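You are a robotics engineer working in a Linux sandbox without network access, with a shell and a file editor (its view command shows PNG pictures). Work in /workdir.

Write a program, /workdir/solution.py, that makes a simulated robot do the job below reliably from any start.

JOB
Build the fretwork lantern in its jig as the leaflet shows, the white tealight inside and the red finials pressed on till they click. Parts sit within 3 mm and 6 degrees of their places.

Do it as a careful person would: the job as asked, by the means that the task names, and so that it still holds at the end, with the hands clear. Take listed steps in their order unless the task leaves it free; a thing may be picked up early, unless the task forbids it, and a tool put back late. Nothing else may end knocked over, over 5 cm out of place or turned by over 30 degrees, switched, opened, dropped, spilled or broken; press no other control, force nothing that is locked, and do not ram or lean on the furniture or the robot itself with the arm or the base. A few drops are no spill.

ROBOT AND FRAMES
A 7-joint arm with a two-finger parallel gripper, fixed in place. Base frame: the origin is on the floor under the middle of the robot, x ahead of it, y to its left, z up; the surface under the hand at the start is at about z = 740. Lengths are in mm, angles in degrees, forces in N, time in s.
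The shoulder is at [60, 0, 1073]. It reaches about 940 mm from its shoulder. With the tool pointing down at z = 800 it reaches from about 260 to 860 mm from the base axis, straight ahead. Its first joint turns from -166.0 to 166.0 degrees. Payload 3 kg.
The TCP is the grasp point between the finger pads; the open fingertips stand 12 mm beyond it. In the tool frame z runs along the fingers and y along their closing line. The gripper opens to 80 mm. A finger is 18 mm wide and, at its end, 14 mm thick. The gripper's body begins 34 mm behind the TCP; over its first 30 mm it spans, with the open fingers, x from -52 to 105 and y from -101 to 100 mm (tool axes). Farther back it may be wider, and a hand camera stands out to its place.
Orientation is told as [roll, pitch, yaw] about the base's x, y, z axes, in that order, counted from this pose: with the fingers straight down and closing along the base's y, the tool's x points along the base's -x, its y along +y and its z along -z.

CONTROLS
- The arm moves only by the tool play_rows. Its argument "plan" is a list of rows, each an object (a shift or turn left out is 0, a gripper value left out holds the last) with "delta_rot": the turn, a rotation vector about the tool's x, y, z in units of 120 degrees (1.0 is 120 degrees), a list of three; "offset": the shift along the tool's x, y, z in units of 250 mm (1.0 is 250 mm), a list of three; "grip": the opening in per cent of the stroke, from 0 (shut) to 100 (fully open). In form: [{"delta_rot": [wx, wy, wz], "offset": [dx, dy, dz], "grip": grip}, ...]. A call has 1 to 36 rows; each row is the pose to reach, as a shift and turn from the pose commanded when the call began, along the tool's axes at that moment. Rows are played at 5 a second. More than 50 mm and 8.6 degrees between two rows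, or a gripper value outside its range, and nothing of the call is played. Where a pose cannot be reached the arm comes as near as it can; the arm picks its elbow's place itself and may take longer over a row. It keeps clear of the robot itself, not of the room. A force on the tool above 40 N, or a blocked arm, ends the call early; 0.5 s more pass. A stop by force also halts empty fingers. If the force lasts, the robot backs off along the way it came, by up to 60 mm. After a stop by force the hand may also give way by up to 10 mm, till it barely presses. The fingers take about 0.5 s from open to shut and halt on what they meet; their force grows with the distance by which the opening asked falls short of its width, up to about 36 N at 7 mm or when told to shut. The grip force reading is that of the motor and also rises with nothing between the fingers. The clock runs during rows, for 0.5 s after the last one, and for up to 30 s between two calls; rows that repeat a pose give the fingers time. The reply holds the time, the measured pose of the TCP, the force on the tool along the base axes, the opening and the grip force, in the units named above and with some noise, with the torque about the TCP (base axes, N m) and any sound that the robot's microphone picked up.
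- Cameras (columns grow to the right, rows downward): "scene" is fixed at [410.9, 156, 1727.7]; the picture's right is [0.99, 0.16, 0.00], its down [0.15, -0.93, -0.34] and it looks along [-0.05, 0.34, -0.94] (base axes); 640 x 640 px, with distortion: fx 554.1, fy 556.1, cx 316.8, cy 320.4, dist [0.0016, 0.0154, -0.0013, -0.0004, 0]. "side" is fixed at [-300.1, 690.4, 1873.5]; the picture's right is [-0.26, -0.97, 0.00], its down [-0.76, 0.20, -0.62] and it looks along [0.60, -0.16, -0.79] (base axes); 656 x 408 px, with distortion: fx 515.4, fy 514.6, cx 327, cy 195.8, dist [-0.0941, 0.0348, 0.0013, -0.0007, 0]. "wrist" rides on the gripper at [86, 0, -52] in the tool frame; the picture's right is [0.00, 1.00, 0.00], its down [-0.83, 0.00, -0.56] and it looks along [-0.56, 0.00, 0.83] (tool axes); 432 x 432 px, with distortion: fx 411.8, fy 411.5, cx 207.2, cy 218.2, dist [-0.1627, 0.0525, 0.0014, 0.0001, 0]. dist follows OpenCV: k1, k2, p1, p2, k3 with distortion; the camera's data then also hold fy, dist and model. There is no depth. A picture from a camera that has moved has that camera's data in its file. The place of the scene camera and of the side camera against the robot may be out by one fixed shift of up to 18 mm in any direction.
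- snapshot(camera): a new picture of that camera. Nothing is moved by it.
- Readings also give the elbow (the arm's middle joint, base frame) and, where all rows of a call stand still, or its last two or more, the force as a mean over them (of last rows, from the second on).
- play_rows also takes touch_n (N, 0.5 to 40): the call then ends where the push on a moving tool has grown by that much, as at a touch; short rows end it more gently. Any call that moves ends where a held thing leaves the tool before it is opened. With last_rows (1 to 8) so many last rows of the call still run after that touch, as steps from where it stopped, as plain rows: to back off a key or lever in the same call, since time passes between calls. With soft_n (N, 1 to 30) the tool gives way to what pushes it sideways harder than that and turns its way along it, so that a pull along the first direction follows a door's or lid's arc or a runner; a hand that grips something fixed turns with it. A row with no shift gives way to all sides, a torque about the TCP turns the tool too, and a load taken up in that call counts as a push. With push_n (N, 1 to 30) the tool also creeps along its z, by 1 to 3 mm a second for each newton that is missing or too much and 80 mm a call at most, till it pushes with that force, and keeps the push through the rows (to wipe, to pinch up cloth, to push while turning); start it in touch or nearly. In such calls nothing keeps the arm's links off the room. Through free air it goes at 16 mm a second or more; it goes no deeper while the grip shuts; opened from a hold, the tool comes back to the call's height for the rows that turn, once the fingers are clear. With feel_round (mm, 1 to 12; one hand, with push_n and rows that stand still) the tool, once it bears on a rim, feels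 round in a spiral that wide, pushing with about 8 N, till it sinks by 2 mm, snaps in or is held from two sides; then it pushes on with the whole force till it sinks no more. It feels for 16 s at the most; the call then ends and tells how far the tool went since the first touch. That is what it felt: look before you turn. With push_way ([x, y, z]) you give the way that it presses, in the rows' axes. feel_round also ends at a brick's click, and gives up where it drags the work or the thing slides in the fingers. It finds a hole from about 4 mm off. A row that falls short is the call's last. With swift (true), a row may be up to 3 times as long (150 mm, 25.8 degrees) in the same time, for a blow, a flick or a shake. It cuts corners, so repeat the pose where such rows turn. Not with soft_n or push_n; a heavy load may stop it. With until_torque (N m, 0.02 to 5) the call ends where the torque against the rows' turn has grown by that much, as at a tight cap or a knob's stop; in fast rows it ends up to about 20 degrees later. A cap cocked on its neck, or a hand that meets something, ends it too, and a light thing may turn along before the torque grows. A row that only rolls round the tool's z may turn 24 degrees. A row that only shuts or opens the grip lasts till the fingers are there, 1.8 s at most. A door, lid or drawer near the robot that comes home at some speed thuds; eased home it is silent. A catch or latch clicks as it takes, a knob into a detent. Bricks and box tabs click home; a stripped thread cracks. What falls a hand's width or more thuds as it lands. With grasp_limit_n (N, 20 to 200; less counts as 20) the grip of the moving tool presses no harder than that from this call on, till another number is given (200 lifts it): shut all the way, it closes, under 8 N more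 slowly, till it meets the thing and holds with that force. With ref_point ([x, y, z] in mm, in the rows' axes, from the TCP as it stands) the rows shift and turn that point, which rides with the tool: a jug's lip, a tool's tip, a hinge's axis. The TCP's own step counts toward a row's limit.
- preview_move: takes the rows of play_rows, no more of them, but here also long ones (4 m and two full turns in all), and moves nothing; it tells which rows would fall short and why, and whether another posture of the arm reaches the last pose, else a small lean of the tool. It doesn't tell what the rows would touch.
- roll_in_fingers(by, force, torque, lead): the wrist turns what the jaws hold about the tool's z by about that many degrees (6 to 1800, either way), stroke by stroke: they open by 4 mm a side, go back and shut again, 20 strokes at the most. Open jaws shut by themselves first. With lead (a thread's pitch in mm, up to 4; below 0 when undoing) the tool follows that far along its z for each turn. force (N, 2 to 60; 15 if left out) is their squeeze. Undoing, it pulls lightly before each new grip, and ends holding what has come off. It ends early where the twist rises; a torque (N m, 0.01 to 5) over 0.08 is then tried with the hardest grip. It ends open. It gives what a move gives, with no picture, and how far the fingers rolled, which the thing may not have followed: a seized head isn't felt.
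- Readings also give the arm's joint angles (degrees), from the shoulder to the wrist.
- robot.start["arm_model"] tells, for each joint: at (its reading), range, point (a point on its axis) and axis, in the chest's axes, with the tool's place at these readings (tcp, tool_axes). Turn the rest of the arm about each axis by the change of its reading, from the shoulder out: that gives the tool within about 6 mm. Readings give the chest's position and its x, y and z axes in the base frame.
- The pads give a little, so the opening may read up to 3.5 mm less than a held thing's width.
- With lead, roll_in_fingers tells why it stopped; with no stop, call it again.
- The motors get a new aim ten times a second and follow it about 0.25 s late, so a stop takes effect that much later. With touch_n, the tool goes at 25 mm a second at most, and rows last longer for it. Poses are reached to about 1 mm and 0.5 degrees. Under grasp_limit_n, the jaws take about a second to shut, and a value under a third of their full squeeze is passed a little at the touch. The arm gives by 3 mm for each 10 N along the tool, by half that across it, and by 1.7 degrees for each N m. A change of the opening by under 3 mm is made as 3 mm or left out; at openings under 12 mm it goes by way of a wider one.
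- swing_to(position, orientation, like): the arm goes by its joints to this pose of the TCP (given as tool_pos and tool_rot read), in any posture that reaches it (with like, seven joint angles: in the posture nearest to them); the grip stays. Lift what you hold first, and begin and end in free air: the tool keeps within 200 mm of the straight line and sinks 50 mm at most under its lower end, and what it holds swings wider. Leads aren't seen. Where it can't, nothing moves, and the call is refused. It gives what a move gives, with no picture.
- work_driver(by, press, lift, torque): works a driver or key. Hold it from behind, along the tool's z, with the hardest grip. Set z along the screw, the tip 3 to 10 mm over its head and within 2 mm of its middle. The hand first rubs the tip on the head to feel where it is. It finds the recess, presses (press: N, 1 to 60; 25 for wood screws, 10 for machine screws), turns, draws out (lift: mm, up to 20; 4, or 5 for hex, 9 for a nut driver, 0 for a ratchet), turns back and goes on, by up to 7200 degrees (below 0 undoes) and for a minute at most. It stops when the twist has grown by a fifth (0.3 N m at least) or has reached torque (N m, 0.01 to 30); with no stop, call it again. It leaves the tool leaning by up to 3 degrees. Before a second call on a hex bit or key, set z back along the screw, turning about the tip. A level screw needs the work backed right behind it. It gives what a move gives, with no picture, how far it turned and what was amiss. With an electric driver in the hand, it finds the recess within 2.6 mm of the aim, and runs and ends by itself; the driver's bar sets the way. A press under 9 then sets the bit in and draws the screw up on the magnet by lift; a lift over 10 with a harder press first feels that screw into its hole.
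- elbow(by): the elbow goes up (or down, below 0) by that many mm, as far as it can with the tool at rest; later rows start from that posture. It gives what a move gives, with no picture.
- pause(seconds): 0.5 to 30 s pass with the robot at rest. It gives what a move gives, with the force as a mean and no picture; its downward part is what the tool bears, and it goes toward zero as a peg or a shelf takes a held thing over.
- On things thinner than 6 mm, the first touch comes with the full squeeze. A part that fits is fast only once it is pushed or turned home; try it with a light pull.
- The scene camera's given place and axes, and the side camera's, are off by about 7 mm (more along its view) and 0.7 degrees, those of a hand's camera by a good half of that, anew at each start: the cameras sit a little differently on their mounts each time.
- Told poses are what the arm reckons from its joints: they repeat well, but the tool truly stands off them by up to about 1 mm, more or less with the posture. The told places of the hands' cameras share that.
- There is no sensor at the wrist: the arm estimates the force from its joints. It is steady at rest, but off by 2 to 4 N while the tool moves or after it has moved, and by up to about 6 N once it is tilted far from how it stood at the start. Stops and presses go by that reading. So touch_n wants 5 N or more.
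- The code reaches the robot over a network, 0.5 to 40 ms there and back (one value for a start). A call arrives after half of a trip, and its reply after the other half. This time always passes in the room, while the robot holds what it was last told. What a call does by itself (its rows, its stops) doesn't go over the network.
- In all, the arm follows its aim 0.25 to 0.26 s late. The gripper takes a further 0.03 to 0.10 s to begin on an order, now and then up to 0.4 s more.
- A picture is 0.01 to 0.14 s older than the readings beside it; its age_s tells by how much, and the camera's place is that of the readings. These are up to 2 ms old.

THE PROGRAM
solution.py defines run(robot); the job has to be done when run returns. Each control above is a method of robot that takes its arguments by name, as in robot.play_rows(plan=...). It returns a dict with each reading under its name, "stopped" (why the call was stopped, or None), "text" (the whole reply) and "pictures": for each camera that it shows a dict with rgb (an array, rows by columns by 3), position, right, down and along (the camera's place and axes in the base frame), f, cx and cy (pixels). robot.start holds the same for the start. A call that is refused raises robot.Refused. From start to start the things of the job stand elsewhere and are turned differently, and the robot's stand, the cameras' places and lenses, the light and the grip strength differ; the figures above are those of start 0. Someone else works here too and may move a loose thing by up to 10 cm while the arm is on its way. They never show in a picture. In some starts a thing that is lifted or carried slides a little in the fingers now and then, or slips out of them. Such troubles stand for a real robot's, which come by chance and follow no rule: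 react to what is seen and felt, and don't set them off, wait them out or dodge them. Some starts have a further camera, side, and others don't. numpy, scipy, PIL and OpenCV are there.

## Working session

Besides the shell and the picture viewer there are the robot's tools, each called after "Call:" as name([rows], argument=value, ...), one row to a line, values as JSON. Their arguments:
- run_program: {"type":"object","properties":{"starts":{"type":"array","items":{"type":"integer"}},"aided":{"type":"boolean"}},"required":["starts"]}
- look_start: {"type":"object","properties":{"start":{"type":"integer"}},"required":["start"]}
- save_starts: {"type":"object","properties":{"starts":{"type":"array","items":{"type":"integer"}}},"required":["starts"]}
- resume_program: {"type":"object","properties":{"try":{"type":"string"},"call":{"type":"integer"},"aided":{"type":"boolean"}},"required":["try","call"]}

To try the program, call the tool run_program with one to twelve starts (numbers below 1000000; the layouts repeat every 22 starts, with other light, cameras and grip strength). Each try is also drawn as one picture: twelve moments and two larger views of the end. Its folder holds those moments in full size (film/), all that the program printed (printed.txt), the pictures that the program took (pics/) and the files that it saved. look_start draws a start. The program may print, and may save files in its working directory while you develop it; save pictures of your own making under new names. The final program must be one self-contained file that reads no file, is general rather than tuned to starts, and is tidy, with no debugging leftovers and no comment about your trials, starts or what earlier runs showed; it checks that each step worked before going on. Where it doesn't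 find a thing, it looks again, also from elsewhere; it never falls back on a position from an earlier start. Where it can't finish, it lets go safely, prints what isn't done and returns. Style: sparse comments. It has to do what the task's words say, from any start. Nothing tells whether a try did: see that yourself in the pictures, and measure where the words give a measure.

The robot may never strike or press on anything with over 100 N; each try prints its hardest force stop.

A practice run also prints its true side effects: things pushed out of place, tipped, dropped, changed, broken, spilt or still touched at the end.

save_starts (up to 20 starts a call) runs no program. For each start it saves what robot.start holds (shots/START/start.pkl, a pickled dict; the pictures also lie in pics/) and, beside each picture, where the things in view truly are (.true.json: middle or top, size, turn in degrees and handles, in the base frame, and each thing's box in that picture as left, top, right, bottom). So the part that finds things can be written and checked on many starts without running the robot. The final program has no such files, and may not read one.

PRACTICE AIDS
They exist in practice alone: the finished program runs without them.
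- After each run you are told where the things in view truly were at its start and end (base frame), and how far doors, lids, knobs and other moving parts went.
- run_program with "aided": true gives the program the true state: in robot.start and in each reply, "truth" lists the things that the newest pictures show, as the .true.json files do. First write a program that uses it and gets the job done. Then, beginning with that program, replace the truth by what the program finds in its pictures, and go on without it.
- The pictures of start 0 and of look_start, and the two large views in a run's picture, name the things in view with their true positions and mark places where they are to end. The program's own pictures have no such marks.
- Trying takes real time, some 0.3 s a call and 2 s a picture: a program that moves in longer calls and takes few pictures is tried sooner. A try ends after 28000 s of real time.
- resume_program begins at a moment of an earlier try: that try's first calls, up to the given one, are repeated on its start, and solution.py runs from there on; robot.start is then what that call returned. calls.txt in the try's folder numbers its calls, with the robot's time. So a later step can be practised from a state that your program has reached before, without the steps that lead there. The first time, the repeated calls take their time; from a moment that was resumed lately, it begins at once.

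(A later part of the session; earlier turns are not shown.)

```bash
cd /workdir && cat src/80_job.py dev/debug.py; cat w/t.py w/env.py w/sites.py w/lay.py w/show.py
```

```text
# ---------------------------------------------------------------- grasps

class Grasp:
    """A pose of the tool, the opening to come with, the width to expect, and a cost."""

    def __init__(self, pose, width, play, cost):
        self.pose, self.width, self.opening, self.cost = pose, width, width + 2 * play, cost


def over(point, yaw, pitch, floor):
    """The tool straight over the point, with the lowest corner of its fingers at the floor's height."""
    tilt = np.radians(pitch)
    return Pose([point[0], point[1], floor + 12 * np.cos(tilt) + 9 * abs(np.sin(tilt))], tool(yaw, pitch))


def grasps(part):
    pose, middle = part.pose, part.middle
    if part.shape is TEALIGHT:
        return [Grasp(over(middle, pose.yaw + yaw, pitch, pose.p[2] + 7), 38, 6, 0.2 * abs(pitch))
                for yaw in range(0, 360, 20) for pitch in (0, 15, 30, -15, -28)]
    if part.shape is POST:
        return [Grasp(over(pose.p, pose.yaw + yaw, 0, pose.p[2] + POST_HEIGHT - 18), 20, 5, 0) for yaw in (0, 90, 180, 270)]
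    if part.shape is PANEL:
        return [Grasp(over(pose.p, pose.yaw + yaw, 0, pose.p[2] + 82), 4, 7, 0) for yaw in (0, 180)]
    if part.shape is ROOF:
        return [Grasp(over(middle, pose.yaw + yaw, pitch, pose.p[2] + ROOF_THICK + 2.5), 46.5, 5,
                      0.5 * abs(pitch) + 0.2 * abs(wrap(yaw - 45, 90))) for yaw in range(0, 360, 15) for pitch in (0, 15, -15, 28)]
    if pose.R[2, 2] > 0.9:
        return [Grasp(over(pose.p, yaw, pitch, pose.p[2] + 1.3), 19.5, 4, 0.1 * abs(pitch + 25))
                for yaw in range(0, 360, 20) for pitch in (-25, 0, 20)]
    return [Grasp(over(pose([0, 0, 11]), heading(pose.R[:, 2]) + yaw, pitch, pose.p[2] - 8.5), 19.5, 5, 0.2 * abs(pitch - 40))
            for yaw in (0,) for pitch in (32, 40, 45)]


def loose_grasps(part):
    """Any way to take a finial that is good enough to lay it down elsewhere."""
    axis, floor = heading(part.pose.R[:, 2]), part.middle[2] - 8.5
    if part.pose.R[2, 2] > 0.9:
        return grasps(part)
    found = []
    for yaw in range(0, 360, 15):
        skew = abs(wrap(yaw, 180))
        width, centre = np.interp(skew, (0, 30, 45, 90), (19.5, 24, 25.5, 25)), np.interp(skew, (0, 90), (9, 12.5))
        cost = np.interp(skew, (0, 15, 45, 75, 90), (0, 4, 25, 16, 8))
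        found += [Grasp(over(part.pose([0, 0, centre]), axis + yaw, pitch, floor), width, 4, cost + 0.15 * abs(pitch))
                  for pitch in (0, 15, 30, 42, -15, -28)]
    return found


# ---------------------------------------------------------------- the job

class Builder(Mover):

    def survey(self):
        self.stand_aside()
        self.bench.survey(self.arm.overview())

    def begin(self):
        self.stand_aside()
        view = self.arm.overview()
        self.bench = Bench(view)
        self.bench.stock()
        self.bench.survey(view)
        self.calibrate()
        self.bench.stock()
        self.survey()

    def spot(self, part, view):
        """Takes the part's pose afresh from a close view."""
        spot = Pose(part.middle).at_height(self.bench.table)
        if part.shape is FINIAL:
            guesses = resting(FINIAL, spot)
        else:
            guesses = [part.pose.turned(spot, yaw) for yaw in ((-3, 0, 3) if part.shape is ROOF else [0])]
        racked = part.shape in (POST, PANEL)
        spread = np.multiply(ON_TABLE, (1, 1, 1, 1, 1, 0 if part.shape is TEALIGHT else 0.1 if racked else 1)) + 0.01
        share, pose = locate(view, part.shape, guesses, Pose(part.middle), 3 if racked else 12, spread)
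        note("spot", part, share, pose)
        if share < (0.3 if racked else 0.55):
            raise Mishap(f"the {part.shape.name} is not where it was")
        part.pose, part.slack = pose, 0.5

    def choose(self, part, options, goals):
        """The easiest grasp that also serves for one of the goals. Gives it with its posture, the goal, and that posture."""
        obstacles = self.bench.obstacles(part)
        q, cost = self.judge([grasp.pose for grasp in options], max(grasp.opening for grasp in options), obstacles)
        cost += [grasp.cost for grasp in options] + 0.015 * np.abs(q - self.arm.q).sum(1)
        pairs = [(i, goal) for i in np.argsort(cost)[:8] if np.isfinite(cost[i]) for goal in goals]
        if pairs:
            index = [i for i, _ in pairs]
            q_goal, total = self.judge([goal @ part.pose.inv() @ options[i].pose for i, goal in pairs], options[index[0]].opening, obstacles)
            total += cost[index] + 0.015 * np.abs(q_goal - q[index]).sum(1)
            best = total.argmin()
            if np.isfinite(total[best]):
                return options[index[best]], q[index[best]], pairs[best][1], q_goal[best]

    def pick(self, part, ways, goals):
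        """Takes the part up. Gives the goal that suits the grasp and its posture, or None if there is no way."""
        arm, looked = self.arm, False
        rise = Z * (140 if part.shape is ROOF else 65)
        for _ in range(5):
            plan = self.choose(part, ways(part), goals)
            if not plan:
                return None
            grasp, q, goal, q_goal = plan
            if looked and np.all(np.less(arm.pose.gap(grasp.pose + rise), (20, 20))):
                break
            self.travel(grasp.pose + rise, q)
            arm.grip(max(grasp.opening, 44) if part.shape is FINIAL else grasp.opening)
            self.spot(part, arm.look())
            looked = True
        else:
            raise Mishap(f"the {part.shape.name} does not stay put")
        arm.move(grasp.pose + rise, grip=grasp.opening, rest=1)
        if not arm.move(grasp.pose, step=5, touch_n=7):
            raise Mishap(f"the fingers met something beside the {part.shape.name}")
        arm.settle(grasp.pose)
        self.hold = grasp.pose.inv() @ part.pose + grasp.pose.inv()(arm.pose.p) * vec(-1, 0, -1)
        width = arm.grip(0, 20 if part.shape is TEALIGHT else 200)
        note("grip", part, width, grasp)
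        if not -(7 if part.shape is FINIAL else 3.5) < width - grasp.width < 3:
            raise Mishap(f"the {part.shape.name} is not between the fingers")
        self.held, self.gripped = part, width
        arm.move(grasp.pose + 40 * Z, step=15)
        return goal, q_goal

    def check_hold(self):
        """Makes sure that the part is still held, and sees how it sits in the fingers."""
        part, view = self.held, self.arm.look()
        if self.arm.width < 0.5 * self.gripped:
            raise Mishap(f"the {part.shape.name} slipped out of the fingers")
        pads, expected = view.hand @ Pose(R=turn(90 * X)), view.hand @ self.hold
        share, pose = locate(view, part.shape, [expected.turned(pads, angle) for angle in range(-21, 22, 3)], pads, 12, (3, 3, 0.2, 0.2, 0.2, 3))
        note("hold", part, share, view.hand.inv() @ pose)
        far, round_by = expected.gap(pose)
        if share > 0.5 and (far > 2.5 or round_by > 5):
            note("SLID", part)
            self.hold = view.hand.inv() @ pose

    def lower(self, goal, depth, tip):
        """Lowers the held part by the depth into its place. Gives how far short of it the part stops."""
        arm = self.arm
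        arm.move(goal + (depth + 3) * Z, step=20)
        arm.settle(goal + (depth + 3) * Z, tip)
        note("entry", self.held, arm.pose(tip) - (goal + (depth + 3) * Z)(tip))
        steps = ((max(depth - 7, 4), 2), (4, 5), (-1.5, 2))
        all(arm.move(goal + height * Z, step=step, touch_n=7) for height, step in (steps if depth > 13 else steps[2:]))
        note("lowered", self.held, arm.pose.p - goal.p)
        return arm.pose.p[2] - goal.p[2]

    def release(self, play=5):
        arm, part = self.arm, self.held
        part.pose, self.held = arm.pose @ self.hold, None
        arm.grip(arm.width + 2 * play)
        arm.move(arm.pose + 65 * Z, step=20)

    def build_in(self, part, goals, depth, foot=0.0):
        """Takes the part to one of the goals, which it enters by the depth. False if there is no way to take it."""
        plan = self.pick(part, grasps, goals)
        if not plan:
            return False
        goal, q = plan
        self.check_hold()
        self.travel(goal @ self.hold.inv() + (depth + 12) * Z, q)
        self.check_hold()
        short = self.lower(goal @ self.hold.inv(), depth, self.hold([0, 0, foot]))
        if short > 3:
            raise Trouble(f"the {part.shape.name} does not go in")
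        self.release()
        part.pose, part.built = goal, True
        self.arm.look()
        return True

    def places(self, offset, yaws):
        return [self.bench.base @ Pose(offset, Rz(yaw)) for yaw in yaws]

    def set_tealight(self):
        part, = self.bench.waiting(TEALIGHT)
        self.build_in(part, self.places([0, 0, RECESS], range(0, 360, 30)), 5)

    def read_grooves(self, post):
        """Turns the post's pose so that its grooves face +x and +y."""
        view = self.view_of(post.pose([0, 0, POST_HEIGHT]), 160, [34])
        post.pose = locate(view, PEG, [post.pose], post.pose + POST_HEIGHT * Z, 4, (5, 5, 0.01, 0.01, 0.01, 0.01))[1]
        spots = [[(Rz(yaw) @ vec(x, y, POST_HEIGHT)) for x in (7, 8.5) for y in ys] for ys in ((-2, 0, 2), (6, 7, 8)) for yaw in (0, 90, 180, 270)]
        rgb = np.log(view.sample(view.project(post.pose(spots))) + 4)
        odd = np.abs((rgb[:4] - np.median(rgb[4:], axis=(0, 1))) @ np.array([[3, -3, 0], [0.3, 0.3, 0]]).T).sum(2).mean(1)
        note("grooves", post, odd)
        post.pose = post.pose @ Pose(R=Rz(90 * (odd + np.roll(odd, -1)).argmax()))

    def set_posts(self):
        posts = self.bench.waiting(POST)
        for post in posts:
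            self.read_grooves(post)
        for post, k in zip(posts[::-1], (1, 0, 2, 3)):
            i, j = CORNERS[k]
            self.free_finials()
            self.build_in(post, self.places([i * SPAN, j * SPAN, BASE_TOP], [90 * k]), 17, -17)

    def set_panels(self):
        for panel, yaw in zip(self.bench.waiting(PANEL)[::-1], (-90, 0, 180, 90)):
            self.build_in(panel, self.places(Rz(yaw) @ vec(SPAN, 0, BASE_TOP), [yaw + 90, yaw - 90]), POST_HEIGHT)

    def set_roof(self):
        self.survey()
        part, = self.bench.waiting(ROOF)
        self.build_in(part, self.places([0, 0, BASE_TOP + POST_HEIGHT], (0, 90, 180, 270)), PEG_TOP - POST_HEIGHT)

    def lay_aside(self, part):
        """Moves a finial to a free spot where it can be taken the right way. False if there is no way."""
        bench = self.bench
        obstacles = bench.obstacles(part) + [LANTERN.placed(bench.base)]
        spots = [bench.site @ Pose([x, y, 0]) for x in (-140, -175, -210) for y in range(-240, 241, 40)]
        room = clearance(carried([Box([-14, -14, 0], [14, 14, 20])], *as_arrays(spots)), obstacles)
        laid = [Part(FINIAL, spot @ Pose(R=Rz(yaw)) @ LYING, 0) for spot, gap in zip(spots, room) if gap > 25 for yaw in range(0, 360, 45)]
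        cost = self.judge([grasps(finial)[1].pose for finial in laid], 45, obstacles)[1] if laid else []
        cost += 0.02 * np.array([np.linalg.norm(finial.middle - part.middle) for finial in laid])
        plan = self.pick(part, loose_grasps, [laid[i].pose for i in np.argsort(cost)[:16] if np.isfinite(cost[i])])
        if plan:
            goal, q = plan
            self.travel(goal @ self.hold.inv() + 25 * Z, q)
            self.check_hold()
            self.arm.move(goal @ self.hold.inv() + 0.3 * Z, step=4, touch_n=7)
            self.release(3)
            part.pose, part.slack = goal, 3.0
        return bool(plan)

    def free_finials(self):
        """Takes away the finials that the finished lantern would shut in."""
        bench = self.bench
        for part in bench.waiting(FINIAL):
            later = bench.fixtures() + bench.others + [LANTERN.placed(bench.base)]
            options = loose_grasps(part)
            cost = self.judge([grasp.pose for grasp in options], 36, later)[1] + [grasp.cost for grasp in options]
            if cost.min() > 25:
                note("shut in", part, bench.site.inv()(part.middle), cost.min())
                self.lay_aside(part)

    def set_finials(self):
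        self.survey()
        for i, j in CORNERS:
            goals = self.places([i * SPAN, j * SPAN, BASE_TOP + POST_HEIGHT + ROOF_THICK + 6], range(0, 360, 15))
            for _ in range(3):
                part = next((part for part in self.bench.waiting(FINIAL) if self.build_in(part, goals, 6)), None)
                if part:
                    self.press(part)
                    break
                if not any(self.lay_aside(part) for part in self.bench.waiting(FINIAL)):
                    raise Trouble("no finial can be reached")

    def press(self, part):
        arm = self.arm
        part.pose = part.pose + -6 * Z
        seated = part.pose([0, 0, 25 + 12])
        arm.grip(0)
        self.go_to_best([Pose(seated + 10 * Z, tool(self.bench.site.yaw + yaw)) for yaw in range(0, 360, 45)], 0, 0)
        above = arm.aim
        for force in (19, 26, 33):
            arm.move(above + -28 * Z, step=1, touch_n=force)
            note("press", part, arm.reply.get("heard"), arm.pose.p - seated)
            if arm.reply.get("heard"):
                break
            arm.move(above)
        arm.move(above + 55 * Z)
        arm.look()


def run(robot):
    builder = Builder(robot)
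    for step in (builder.begin, builder.set_tealight, builder.set_posts, builder.set_panels, builder.set_roof, builder.set_finials):
        step()
    builder.stand_aside()


# ---- dev only
import pickle, time, traceback
np.set_printoptions(suppress=True, precision=2, linewidth=220)
LOG = []; B = [None]; T0 = time.time(); OUT = open('notes.txt', 'w')
def say(*a):
    print(*a, file=OUT, flush=True)
def _truth(part, near):
    t = [x for x in (LAST[0] or []) if part.shape.name in x['name']]
    return min(t, key=lambda x: np.linalg.norm(np.array(x['centre']) - near), default=None)
LAST = [None]
def rel(a, b):
    d = a.inv() @ b
    return np.r_[d.p, turn_of(d.R)]
def note(what, part=None, *a):
    b = B[0]; arm = b.arm; s = f"{arm.reply['clock']:6.1f} #{len(LOG)-1} {what} {part.shape.name if part else ''}"
    if LOG: LOG[-1].setdefault('notes', []).append((what, part.shape.name if part else None, [(x.p, x.R) if isinstance(x, Pose) else x for x in a if not isinstance(x, Grasp)], (part.pose.p, part.pose.R) if part else None))
    if what == 'spot':
        t = _truth(part, a[1](part.shape.middle))
        say(s, f'{a[0]:.2f}', 'moved', a[1].p - part.pose.p, np.round(part.pose.gap(a[1])[1], 1), 'site', b.bench.site.inv()(a[1].p), ('true', np.array(t['centre']) - a[1](part.shape.middle)) if t else '')
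    elif what == 'hold':
        d = a[1] @ b.hold.inv(); t = _truth(part, arm.pose.p)
        say(s, f'{a[0]:.2f}', 'shift', d.p, turn_of(d.R), 'w', arm.width, ('true', arm.pose.inv()(t['centre']).round(1), t['tilt']) if t else '')
    elif what == 'grip':
        say(s, a[0], 'F', arm.reply['grasp_force'], arm.force, 'err', rel(a[1].pose, arm.pose), 'rot', np.round(arm.reply['tool_rot']), 'q', arm.q.round())
    else:
        say(s, *a, 'z', round(arm.pose.p[2], 1), 'F', arm.force, 'STOP' if arm.stopped else '')
_look, _over, _read = Arm.look, Arm.overview, Arm.read
def look(self):
    rep = self.robot.snapshot(camera='wrist'); LAST[0] = rep.get('truth')
    class R: snapshot = staticmethod(lambda camera: rep)
    robot, self.robot = self.robot, R
    try: v = _look(self)
    finally: self.robot = robot
    b = B[0]
    LOG.append(dict(pic=rep['pictures']['wrist'], truth=rep.get('truth'), cam=(v.pose.p, v.pose.R), hand=(v.hand.p, v.hand.R), told=(v.told.p, v.told.R), joints=v.joints, width=self.width, hidden=v.hidden.copy(),
                    held=b.held.shape.name if b.held else None, hold=(b.hold.p, b.hold.R) if b.held else None, clock=self.reply['clock']))
    return v
def overview(self, camera='scene'):
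    rep = self.robot.snapshot(camera=camera); LAST[0] = rep.get('truth')
    LOG.append(dict(pic=rep['pictures'][camera], truth=rep.get('truth'), scene=True, clock=self.reply['clock']))
    return View(rep['pictures'][camera])
KEYS = {'mean force', "joints allow a turn about the tool's z of", 'stopped', 'text', 'clock', 'tool_pos', 'tool_rot', 'contact_force', 'wrist_torque', 'width', 'grasp_force', 'joint angles', 'elbow', 'chest position', 'chest axes', 'pictures', 'arm_model', 'truth'}
def read(self, reply):
    _read(self, reply)
    extra = {k: v for k, v in reply.items() if k not in KEYS}
    if extra or (self.stopped and 'as much as was asked' not in str(self.stopped)): say(f"{reply['clock']:6.1f}    >>", self.stopped, extra, 'z', round(self.pose.p[2], 1), 'F', self.force, 'w', self.width)
Arm.look, Arm.overview, Arm.read = look, overview, read
_init, _cal = Mover.__init__, Mover.calibrate
def init(self, robot):
    B[0] = self; _init(self, robot)
def calibrate(self):
    _cal(self); say('mount', rel(MOUNT, self.arm.mount), 'je', self.arm.joint_error, 'site', self.bench.site.p, round(self.bench.site.yaw, 2), 'base', rel(self.bench.site, self.bench.base))
Mover.__init__, Mover.calibrate = init, calibrate
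_run = run
def run(robot):
    try: _run(robot)
    except Exception: say(traceback.format_exc()); print(traceback.format_exc()[-600:])
    b = B[0]
    print('clock', b.arm.reply['clock'], 'real', round(time.time() - T0))
    pickle.dump(dict(log=LOG, site=(b.bench.site.p, b.bench.site.R) if b.bench else None, base=(b.bench.base.p, b.bench.base.R) if b.bench else None), open('log.pkl', 'wb'))
from env import *
from sites import site_of
import time
def note(*a): pass
class Rb: pass
for s in range(21):
    st=pickle.load(open(f'shots/{s}/start.pkl','rb')); v=View(st['pictures']['scene']); T=site_of(s)
    b=Bench(v); b.site=b.base=T; b.stock(); b.survey(v); r=Rb(); r.start=st; m=Builder(r); m.bench=b; o=[]
    def best(opts,obs,w): return (m.judge([g.pose for g in opts],w,obs)[1]+[g.cost for g in opts]).min()
    t0=time.time()
    for p in b.waiting(FINIAL):
        later=b.fixtures()+b.others+[LANTERN.placed(b.base)]
        o.append(f"({T.inv()(p.middle)[0]:.0f},{T.inv()(p.middle)[1]:.0f}) {best(loose_grasps(p),b.obstacles(p),34):.0f}/{best(loose_grasps(p),later,36):.0f}/{best(grasps(p),later,30):.0f}")
    for p in b.waiting(TEALIGHT)+b.waiting(ROOF): o.append(f"{p.shape.name[:3]} {best(grasps(p),b.obstacles(p)+([LANTERN.placed(b.base)] if p.shape is ROOF else []),56):.0f}")
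    print(s,'; '.join(o),round(time.time()-t0,1))
import glob,pickle,sys,os
import numpy as np
np.set_printoptions(suppress=True,precision=2,linewidth=180)
for _f in sorted(glob.glob('/workdir/src/*.py')): exec(compile(open(_f).read(),_f,'exec'))
from mont import mont
def ortho(v,o,ex,ey,w,h,res,grid=0):
    A,B=np.meshgrid(np.arange(-w,w+1e-6,res),np.arange(-h,h+1e-6,res))
    uv=v.project(np.array(o,float)+A[...,None]*ex+B[...,None]*ey).astype(np.float32)
    im=cv2.remap(v.rgb,uv[...,0],uv[...,1],cv2.INTER_CUBIC)
    if grid:
        g=(np.abs((A+grid/2)%grid-grid/2)<res/2+1e-6)&(np.abs((B+grid/2)%grid-grid/2)<res*2.5)|(np.abs((B+grid/2)%grid-grid/2)<res/2+1e-6)&(np.abs((A+grid/2)%grid-grid/2)<res*2.5)
        im[g]=(0,255,255)
    return im
from env import *
from lay import truth
import time
def site_of(s):
    t=truth(s); posts=[x for x in t if x['name']=='grooved post']; pan=[x for x in t if x['name']=='fretwork panel']
    a=pan[0]['yaw']+90; c=np.mean([x['centre'] for x in posts],0)+Rz(a)@[0,-170,0]; return Pose([c[0],c[1],740],Rz(a))
if __name__=='__main__':
  ims=[]
  for s in range(22):
    st=pickle.load(open(f'shots/{s}/start.pkl','rb')); v=View(st['pictures']['scene']); T=site_of(s)
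    t0=time.time(); near=v.on_level([v.centre],740)[0]; P,sc=find_site(v,near,300,np.arange(0,360,4))
    lf=[x for x in truth(s) if x['name']=='leaflet']
    print(s,T.inv()(near).round(),(P.p-T.p).round(),round(wrap(P.yaw-T.yaw)),round(float(sc),2),round(time.time()-t0,1),[(T.inv()(x['centre']).round(),round(wrap(x['yaw']-T.yaw))) for x in lf],'cam',v.pose.p.round(), 'hand',np.round(st['tool_pos']))
    c=colours(v); im=v.rgb//2; im[c['wood']]=(160,120,0); im[c['red']]=(255,0,0); im[c['white']]=(255,255,255); ims.append(im)
  mont(ims[:12],4,'w/a.png',480)
import json,pickle,numpy as np,glob
def truth(s):
    out={}
    for f in glob.glob(f'shots/{s}/pics/*.true.json'):
        for x in json.load(open(f))['things']:
            out[(x['name'],tuple(x['centre']))]=x
    return list(out.values())
if __name__=='__main__':
  names=set()
  for s in range(22):
    t=truth(s)
    posts=[x for x in t if x['name']=='grooved post']
    pan=[x for x in t if x['name']=='fretwork panel']
    a=np.radians(pan[0]['yaw']+90); R=np.array([[np.cos(a),-np.sin(a)],[np.sin(a),np.cos(a)]])
    c=np.mean([x['centre'][:2] for x in posts],0)+R@[0,-170]
    print('--',s,'base',c.round(),'r',np.hypot(*c).round(),'yaw',np.degrees(a),len(posts),len(pan),[ (round(float((R.T@(x['centre'][:2]-c))[0])),x['yaw']-np.degrees(a).round().item()) for x in posts])
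    for x in t:
        names.add(x['name'])
        if x['name'] in('red finial','white tealight','lantern roof','leaflet','lantern base'):
            print('    ',x['name'][-7:],(R.T@(x['centre'][:2]-c)).round(),'yaw',round((x['yaw']-np.degrees(a)+180)%360-180),'tilt',x['tilt'],'r',np.hypot(*x['centre'][:2]).round(),end=';')
    print()
  print(names)
from env import *
SH={s.name:s for s in (TEALIGHT,POST,PANEL,ROOF,FINIAL)}
def load(run):
    D=pickle.load(open(glob.glob(f'/workdir/runs/{run}*/log.pkl')[0],'rb')); V=[]
    for l in D['log']:
        v=View(l['pic']); v.l=l
        if 'cam' in l: v.pose=Pose(*l['cam']); v.hand=Pose(*l['hand']); v.hidden=l['hidden']; v.width=l['width']
        V.append(v)
    return D,V
def dots(im,v,pts,col,k):
    for u in v.project(pts): cv2.circle(im,tuple(np.rint((u+.5)*k-.5).astype(int).tolist()),1,col,-1)
def draw(v,size):
    k=size/v.rgb.shape[0]; im=cv2.resize(v.rgb,(size,size),interpolation=cv2.INTER_CUBIC)
    for what,name,a,pp in v.l.get('notes',[]):
        if what in('spot','hold','check') and len(a)>1:
            P=Pose(*a[1]); P=v.hand@P if what=='hold' else P
            dots(im,v,P(SH[name].edges(v,P).at[::2]),(0,255,255),k)
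    return im
if __name__=='__main__':
    D,V=load(sys.argv[1]); idx=list(eval(sys.argv[2])); size=int(sys.argv[4])
    mont([draw(V[i],size) for i in idx],int(sys.argv[3]),'/workdir/w/a.png',None,idx)
```

View /workdir/start0/pics/000_scene.png

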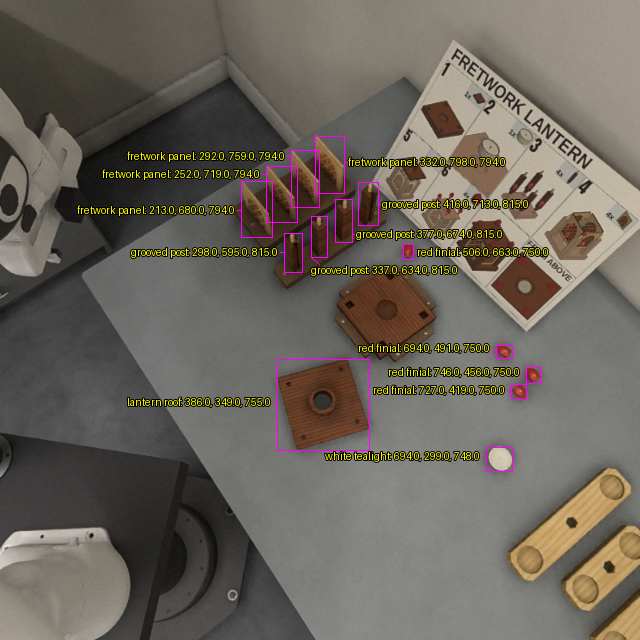

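```bash
cd /workdir && ls runs shots/6 shots/6/pics w; time python3 w/t.py; python3 w/lay.py
```

```text
runs:
003_start1
004_start1
005_start1
005_start4
005_start7
006_start7
007_start7
008_start18
009_start1

shots/6:
pics
start.pkl

shots/6/pics:
000_scene.json
000_scene.png
000_scene.true.json
000_side.json
000_side.png
000_side.true.json
000_wrist.json
000_wrist.png
000_wrist.true.json

w:
a.png
all.txt
b.png
ba.py
ba2.py
cam.py
d1.npy
env.py
fing.py
geo.py
geo2.py
kin.py
lay.py
log.pkl
m0.png
m1.png
m2.png
m3.png
meas.py
mont.py
show.py
sites.py
t.py
0 (112,71) 24/inf/inf; (125,-188) 10/25/inf; (96,-260) 10/4/inf; (137,-251) 14/18/inf; tea 0; roo 0 0.5
1 (-142,99) 2/6/inf; (-190,41) 0/0/8; (-227,-68) 2/2/7; (-141,-202) 0/0/14; tea 3; roo 10 0.7
2 (-107,76) 2/28/inf; (94,-260) 2/2/inf; (80,-322) 3/3/inf; (-96,-336) 0/0/5; tea 0; roo 0 0.5
3 (-19,-100) 23/inf/inf; (-145,-79) 0/8/inf; (122,-321) 5/0/4; (174,-348) 4/4/inf; tea 10; roo 3 0.6
4 (104,119) inf/inf/inf; (98,-138) 2/24/inf; (-24,-198) 0/4/1; (82,-340) 16/14/13; tea 0; roo 0 0.6
5 (-26,-102) 13/inf/inf; (108,113) inf/inf/inf; (87,-234) 4/4/4; (173,-270) inf/inf/inf; tea 0; roo 0 0.5
6 (-60,-117) 4/7/inf; (-6,-135) 0/14/inf; (98,-144) 0/13/10; (56,-320) 0/0/3; tea inf; roo 0 0.4
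7 (106,-83) 1/inf/inf; (124,111) inf/inf/inf; (-12,-167) 0/4/inf; (-129,-369) 0/0/6; tea 0; roo 2 0.4
8 (-141,-66) 0/10/inf; (-166,9) 0/8/inf; (85,-222) 0/4/inf; (88,-329) 0/0/10; tea 19; roo 7 0.6
9 (125,46) 14/inf/inf; (84,-137) 0/26/inf; (132,-263) 14/11/inf; (21,-338) 1/0/inf; tea 0; roo 9 0.5
10 (-63,-117) 0/12/inf; (100,104) 38/inf/inf; (-115,-154) 0/10/inf; (-105,-319) 0/0/2; tea 0; roo 1 0.6
11 (-127,94) 8/2/6; (48,-202) 0/4/4; (31,-274) 0/0/inf; (174,-380) 11/11/inf; tea 0; roo 0 0.7
12 (-122,41) 0/13/inf; (88,-115) 4/9/inf; (97,-232) 0/9/inf; (234,-266) inf/inf/inf; tea 0; roo 0 0.4
13 (-102,-93) 0/23/inf; (56,-271) 0/0/inf; (121,-273) 0/0/3; (221,-214) inf/inf/inf; tea 0; roo 4 0.5
14 (-131,74) 3/3/inf; (227,-124) inf/inf/inf; (156,-291) 4/9/inf; (147,-407) inf/inf/inf; tea 0; roo 0 0.5
15 (139,-182) 16/27/inf; (-89,-243) 0/0/1; (145,232) inf/17/inf; (-17,-311) 0/0/4; tea 0; roo 0 0.5
16 (29,-130) 4/9/inf; (140,-11) 0/inf/inf; (76,-129) 0/16/inf; (113,-334) 0/0/2; tea 0; roo 1 0.5
17 (129,-53) 3/inf/inf; (-13,-164) 0/13/inf; (125,-206) 6/8/inf; (212,-320) 31/31/inf; tea 0; roo 1 0.5
18 (-30,-162) 0/4/1; (-19,-295) 0/0/10; (58,-366) 4/4/inf; (130,-398) inf/inf/inf; tea 0; roo 1 0.6
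19 (108,-50) 11/inf/inf; (55,-128) 0/29/inf; (124,108) inf/inf/inf; (-113,-267) 0/0/5; tea 3; roo 0 0.6
20 (-125,-33) 0/7/inf; (103,-98) 10/inf/inf; (18,-157) 0/11/9; (-184,11) 0/0/inf; tea 14 0.6
-- 0 base [477. 534.] r 716.0 yaw 45.0 4 4 [(-83, -90.0), (-28, 0.0), (28, 0.0), (83, -90.0)]
     ealight [ -13. -319.] yaw 27 tilt 0 r 756.0;     rn roof [-195.  -66.] yaw 160 tilt 0 r 520.0;      finial [112.  71.] yaw -136 tilt 90 r 834.0;      finial [  95. -258.] yaw -84 tilt 90 r 839.0;      finial [ 123. -184.] yaw 97 tilt 90 r 850.0;      finial [ 135. -245.] yaw 71 tilt 90 r 874.0;
-- 1 base [665.  40.] r 666.0 yaw 0.0 4 4 [(-84, -90.0), (-28, 0.0), (28, 0.0), (84, -90.0)]
     ealight [ 143. -346.] yaw 159 tilt 0 r 864.0;     rn roof [  25. -209.] yaw -110 tilt 0 r 710.0;      finial [-141.   97.] yaw -105 tilt 90 r 542.0;      finial [-190.   41.] yaw 159 tilt 90 r 482.0;      finial [-223.  -67.] yaw 1 tilt 90 r 443.0;      finial [-138. -199.] yaw 42 tilt 90 r 550.0;     rn base [0. 0.] yaw -90 tilt 0 r 666.0;
-- 2 base [ 665. -110.] r 674.0 yaw 0.0 4 4 [(-84, -90.0), (-28, 0.0), (28, 0.0), (84, -90.0)]
     ealight [  46. -160.] yaw 115 tilt 0 r 761.0;     rn roof [-148. -193.] yaw 109 tilt 0 r 599.0;      finial [-107.   75.] yaw -146 tilt 90 r 559.0;      finial [  95. -256.] yaw 37 tilt 90 r 844.0;      finial [ -96. -332.] yaw 141 tilt 90 r 721.0;      finial [  79. -319.] yaw -165 tilt 90 r 859.0;
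-- 3 base [665.  90.] r 671.0 yaw 0.0 4 4 [(-84, -90.0), (-28, 0.0), (28, 0.0), (84, -90.0)]
     ealight [ 202. -243.] yaw -66 tilt 0 r 880.0;     rn roof [  13. -245.] yaw -176 tilt 0 r 695.0;      finial [ 122. -317.] yaw 71 tilt 90 r 819.0;      finial [-143.  -79.] yaw -43 tilt 90 r 522.0;      finial [ 172. -346.] yaw -172 tilt 90 r 875.0;      finial [ -20. -101.] yaw -148 tilt 90 r 645.0;     rn base [0. 0.] yaw -90 tilt 0 r 671.0;
-- 4 base [548. 463.] r 718.0 yaw 45.0 4 4 [(-84, -90.0), (-28, 0.0), (28, 0.0), (84, -90.0)]
     ealight [ -20. -333.] yaw -120 tilt 0 r 798.0;     rn roof [-197. -122.] yaw 59 tilt 0 r 549.0;      finial [ -24. -198.] yaw -95 tilt 90 r 737.0;      finial [102. 119.] yaw 165 tilt 90 r 819.0;      finial [  96. -137.] yaw 168 tilt 90 r 835.0;      finial [  80. -339.] yaw -155 tilt 90 r 889.0;     rn base [-0. -0.] yaw -90 tilt 0 r 717.0;     leaflet [243.  78.] yaw -89 tilt 0 r 958.0;
-- 5 base [715. -10.] r 715.0 yaw 0.0 4 4 [(-84, -90.0), (-28, 0.0), (28, 0.0), (84, -90.0)]
     ealight [ -16. -324.] yaw -98 tilt 0 r 775.0;     rn roof [-203.   33.] yaw 29 tilt 0 r 513.0;      finial [  89. -230.] yaw 24 tilt 90 r 839.0;      finial [107. 112.] yaw 177 tilt 90 r 828.0;      finial [ -25. -101.] yaw -10 tilt 90 r 699.0;      finial [ 174. -269.] yaw -57 tilt 90 r 932.0;
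-- 6 base [665.  40.] r 666.0 yaw 0.0 4 4 [(-84, -90.0), (-28, 0.0), (28, 0.0), (84, -90.0)]
     ealight [ 223. -330.] yaw -87 tilt 0 r 934.0;     rn roof [-130. -299.] yaw -57 tilt 0 r 594.0;      finial [  98. -144.] yaw -139 tilt 90 r 770.0;      finial [  -7. -135.] yaw -161 tilt 90 r 665.0;      finial [  56. -317.] yaw 145 tilt 90 r 772.0;      finial [ -59. -115.] yaw 91 tilt 90 r 611.0;
-- 7 base [665. -60.] r 668.0 yaw 0.0 4 4 [(-84, -90.0), (-28, 0.0), (28, 0.0), (84, -90.0)]
     ealight [  37. -318.] yaw 68 tilt 0 r 797.0;     rn roof [-235. -102.] yaw 3 tilt 0 r 460.0;      finial [ -10. -164.] yaw 65 tilt 90 r 692.0;      finial [125. 112.] yaw 34 tilt 90 r 792.0;      finial [-126. -366.] yaw 59 tilt 90 r 687.0;      finial [108. -81.] yaw -12 tilt 90 r 786.0;     rn base [0. 0.] yaw -90 tilt 0 r 668.0;
-- 8 base [665.  40.] r 666.0 yaw 0.0 4 4 [(-84, -90.0), (-28, 0.0), (28, 0.0), (84, -90.0)]
     ealight [ 236. -271.] yaw 4 tilt 0 r 930.0;     rn roof [ -44. -207.] yaw -87 tilt 0 r 643.0;      finial [  87. -221.] yaw -21 tilt 90 r 773.0;      finial [-164.    8.] yaw -91 tilt 90 r 503.0;      finial [  87. -327.] yaw 175 tilt 90 r 805.0;      finial [-140.  -64.] yaw 127 tilt 90 r 526.0;     rn base [0. 0.] yaw -90 tilt 0 r 666.0;
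-- 9 base [665. -60.] r 668.0 yaw 0.0 4 4 [(-84, -90.0), (-28, 0.0), (28, 0.0), (84, -90.0)]
     ealight [ -37. -350.] yaw 151 tilt 0 r 750.0;     rn roof [ -29. -215.] yaw -7 tilt 0 r 693.0;      finial [ 129. -260.] yaw 107 tilt 90 r 856.0;      finial [125.  46.] yaw -8 tilt 90 r 790.0;      finial [  81. -137.] yaw -164 tilt 90 r 772.0;      finial [  20. -336.] yaw -16 tilt 90 r 791.0;     rn base [0. 0.] yaw -90 tilt 0 r 668.0;
-- 10 base [665. -60.] r 668.0 yaw 0.0 4 4 [(-84, -90.0), (-28, 0.0), (28, 0.0), (84, -90.0)]
     ealight [ 117. -157.] yaw 121 tilt 0 r 812.0;     rn roof [-227. -106.] yaw 178 tilt 0 r 468.0;      finial [ -61. -115.] yaw 29 tilt 90 r 629.0;      finial [ 99. 104.] yaw 178 tilt 90 r 765.0;      finial [-102. -315.] yaw 77 tilt 90 r 676.0;      finial [-114. -151.] yaw 137 tilt 90 r 590.0;
-- 11 base [665. 140.] r 680.0 yaw 0.0 4 4 [(-84, -90.0), (-28, 0.0), (28, 0.0), (84, -90.0)]
     ealight [ 121. -180.] yaw 177 tilt 0 r 787.0;     rn roof [-130. -176.] yaw 123 tilt 0 r 536.0;      finial [-126.   96.] yaw 150 tilt 90 r 588.0;      finial [  33. -271.] yaw 62 tilt 90 r 710.0;      finial [ 173. -379.] yaw -148 tilt 90 r 871.0;      finial [  49. -201.] yaw -40 tilt 90 r 717.0;
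-- 12 base [665. -10.] r 665.0 yaw 0.0 4 4 [(-84, -90.0), (-28, 0.0), (28, 0.0), (84, -90.0)]
     ealight [ -29. -333.] yaw 43 tilt 0 r 723.0;     rn roof [-176. -119.] yaw 29 tilt 0 r 506.0;      finial [-123.   41.] yaw -147 tilt 90 r 543.0;      finial [  88. -113.] yaw 35 tilt 90 r 763.0;      finial [  96. -229.] yaw 140 tilt 90 r 798.0;      finial [ 232. -265.] yaw -90 tilt 90 r 938.0;
-- 13 base [665.  40.] r 666.0 yaw 0.0 4 4 [(-84, -90.0), (-28, 0.0), (28, 0.0), (84, -90.0)]
     ealight [  87. -194.] yaw 0 tilt 0 r 768.0;     rn roof [ -67. -221.] yaw 126 tilt 0 r 625.0;      finial [-101.  -92.] yaw 136 tilt 90 r 566.0;      finial [  59. -269.] yaw 15 tilt 90 r 759.0;      finial [ 220. -212.] yaw 146 tilt 90 r 902.0;      finial [ 121. -271.] yaw -173 tilt 90 r 819.0;
-- 14 base [665. -10.] r 665.0 yaw 0.0 4 4 [(-84, -90.0), (-28, 0.0), (28, 0.0), (84, -90.0)]
     ealight [ -11. -191.] yaw 60 tilt 0 r 684.0;     rn roof [-155. -204.] yaw 60 tilt 0 r 553.0;      finial [ 145. -404.] yaw 155 tilt 90 r 910.0;      finial [ 225. -125.] yaw -96 tilt 90 r 900.0;      finial [-132.   74.] yaw -172 tilt 90 r 537.0;      finial [ 155. -288.] yaw 112 tilt 90 r 872.0;     rn base [0. 0.] yaw -90 tilt 0 r 665.0;
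-- 15 base [665. -10.] r 665.0 yaw 0.0 4 4 [(-84, -90.0), (-28, 0.0), (28, 0.0), (84, -90.0)]
     ealight [  17. -169.] yaw 43 tilt 0 r 705.0;     rn roof [-182. -137.] yaw 171 tilt 0 r 505.0;      finial [145. 231.] yaw -119 tilt 90 r 840.0;      finial [ 138. -178.] yaw 99 tilt 90 r 825.0;      finial [ -16. -307.] yaw 28 tilt 90 r 722.0;      finial [ -88. -241.] yaw -111 tilt 90 r 629.0;     rn base [0. 0.] yaw -90 tilt 0 r 665.0;
-- 16 base [665.  90.] r 671.0 yaw 0.0 4 4 [(-84, -90.0), (-28, 0.0), (28, 0.0), (84, -90.0)]
     ealight [-129.  -82.] yaw 157 tilt 0 r 536.0;     rn roof [ -92. -211.] yaw 22 tilt 0 r 586.0;      finial [ 113. -330.] yaw 73 tilt 90 r 814.0;      finial [137. -10.] yaw 168 tilt 90 r 806.0;      finial [  27. -128.] yaw 135 tilt 90 r 693.0;      finial [  74. -127.] yaw 123 tilt 90 r 740.0;
-- 17 base [665.  40.] r 666.0 yaw 0.0 4 4 [(-84, -90.0), (-28, 0.0), (28, 0.0), (84, -90.0)]
     ealight [ -34. -343.] yaw -126 tilt 0 r 700.0;     rn roof [-192.  -72.] yaw -163 tilt 0 r 474.0;      finial [ -12. -163.] yaw 36 tilt 90 r 664.0;      finial [129. -52.] yaw 38 tilt 90 r 794.0;      finial [ 124. -203.] yaw 76 tilt 90 r 806.0;      finial [ 212. -319.] yaw -34 tilt 90 r 920.0;     rn base [0. 0.] yaw -90 tilt 0 r 666.0;
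-- 18 base [665. -60.] r 668.0 yaw 0.0 4 4 [(-84, -90.0), (-28, 0.0), (28, 0.0), (84, -90.0)]
     ealight [ 133. -117.] yaw 65 tilt 0 r 817.0;     rn roof [-253. -163.] yaw -176 tilt 0 r 468.0;      finial [ 132. -395.] yaw -17 tilt 90 r 918.0;      finial [ -17. -293.] yaw -58 tilt 90 r 738.0;      finial [ -29. -162.] yaw -108 tilt 90 r 674.0;      finial [  58. -364.] yaw -146 tilt 90 r 838.0;
-- 19 base [477. 534.] r 716.0 yaw 45.0 4 4 [(-83, -90.0), (-28, 0.0), (28, 0.0), (83, -90.0)]
     ealight [ 109. -202.] yaw 167 tilt 0 r 840.0;     rn roof [-184.  -69.] yaw 48 tilt 0 r 532.0;      finial [  55. -126.] yaw 129 tilt 90 r 775.0;      finial [124. 109.] yaw -35 tilt 90 r 852.0;      finial [108. -47.] yaw 48 tilt 90 r 823.0;      finial [-112. -266.] yaw -169 tilt 90 r 644.0;
-- 20 base [548. 463.] r 718.0 yaw 45.0 4 4 [(-84, -90.0), (-28, 0.0), (28, 0.0), (84, -90.0)]
     ealight [ 145. -294.] yaw 114 tilt 0 r 930.0;     rn roof [-137. -212.] yaw 167 tilt 0 r 639.0;      finial [-181.   11.] yaw 6 tilt 90 r 536.0;      finial [103. -95.] yaw 100 tilt 90 r 833.0;      finial [  20. -157.] yaw -103 tilt 90 r 767.0;      finial [-123.  -33.] yaw -13 tilt 90 r 600.0;     rn base [-0. -0.] yaw -90 tilt 0 r 717.0;
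-- 21 base [ 428. -513.] r 668.0 yaw -45.0 4 4 [(-84, -90.0), (-28, 0.0), (28, 0.0), (84, -90.0)]
     ealight [ -89. -114.] yaw -165 tilt 0 r 601.0;     rn roof [  53. -188.] yaw -79 tilt 0 r 759.0;      finial [ -27. -390.] yaw 63 tilt 90 r 780.0;      finial [ -57. -234.] yaw 57 tilt 90 r 676.0;      finial [-166. -182.] yaw -177 tilt 90 r 555.0;      finial [  85. -337.] yaw 101 tilt 90 r 849.0;     rn base [ 0. -0.] yaw -90 tilt 0 r 668.0;     leaflet [253.  78.] yaw -93 tilt 0 r 919.0;
{'white tealight', 'lantern roof', 'lantern base', 'fretwork panel', 'grooved post', 'red finial', 'leaflet'}
real	1m36.625s
user	1m35.293s
sys	0m4.708s
```

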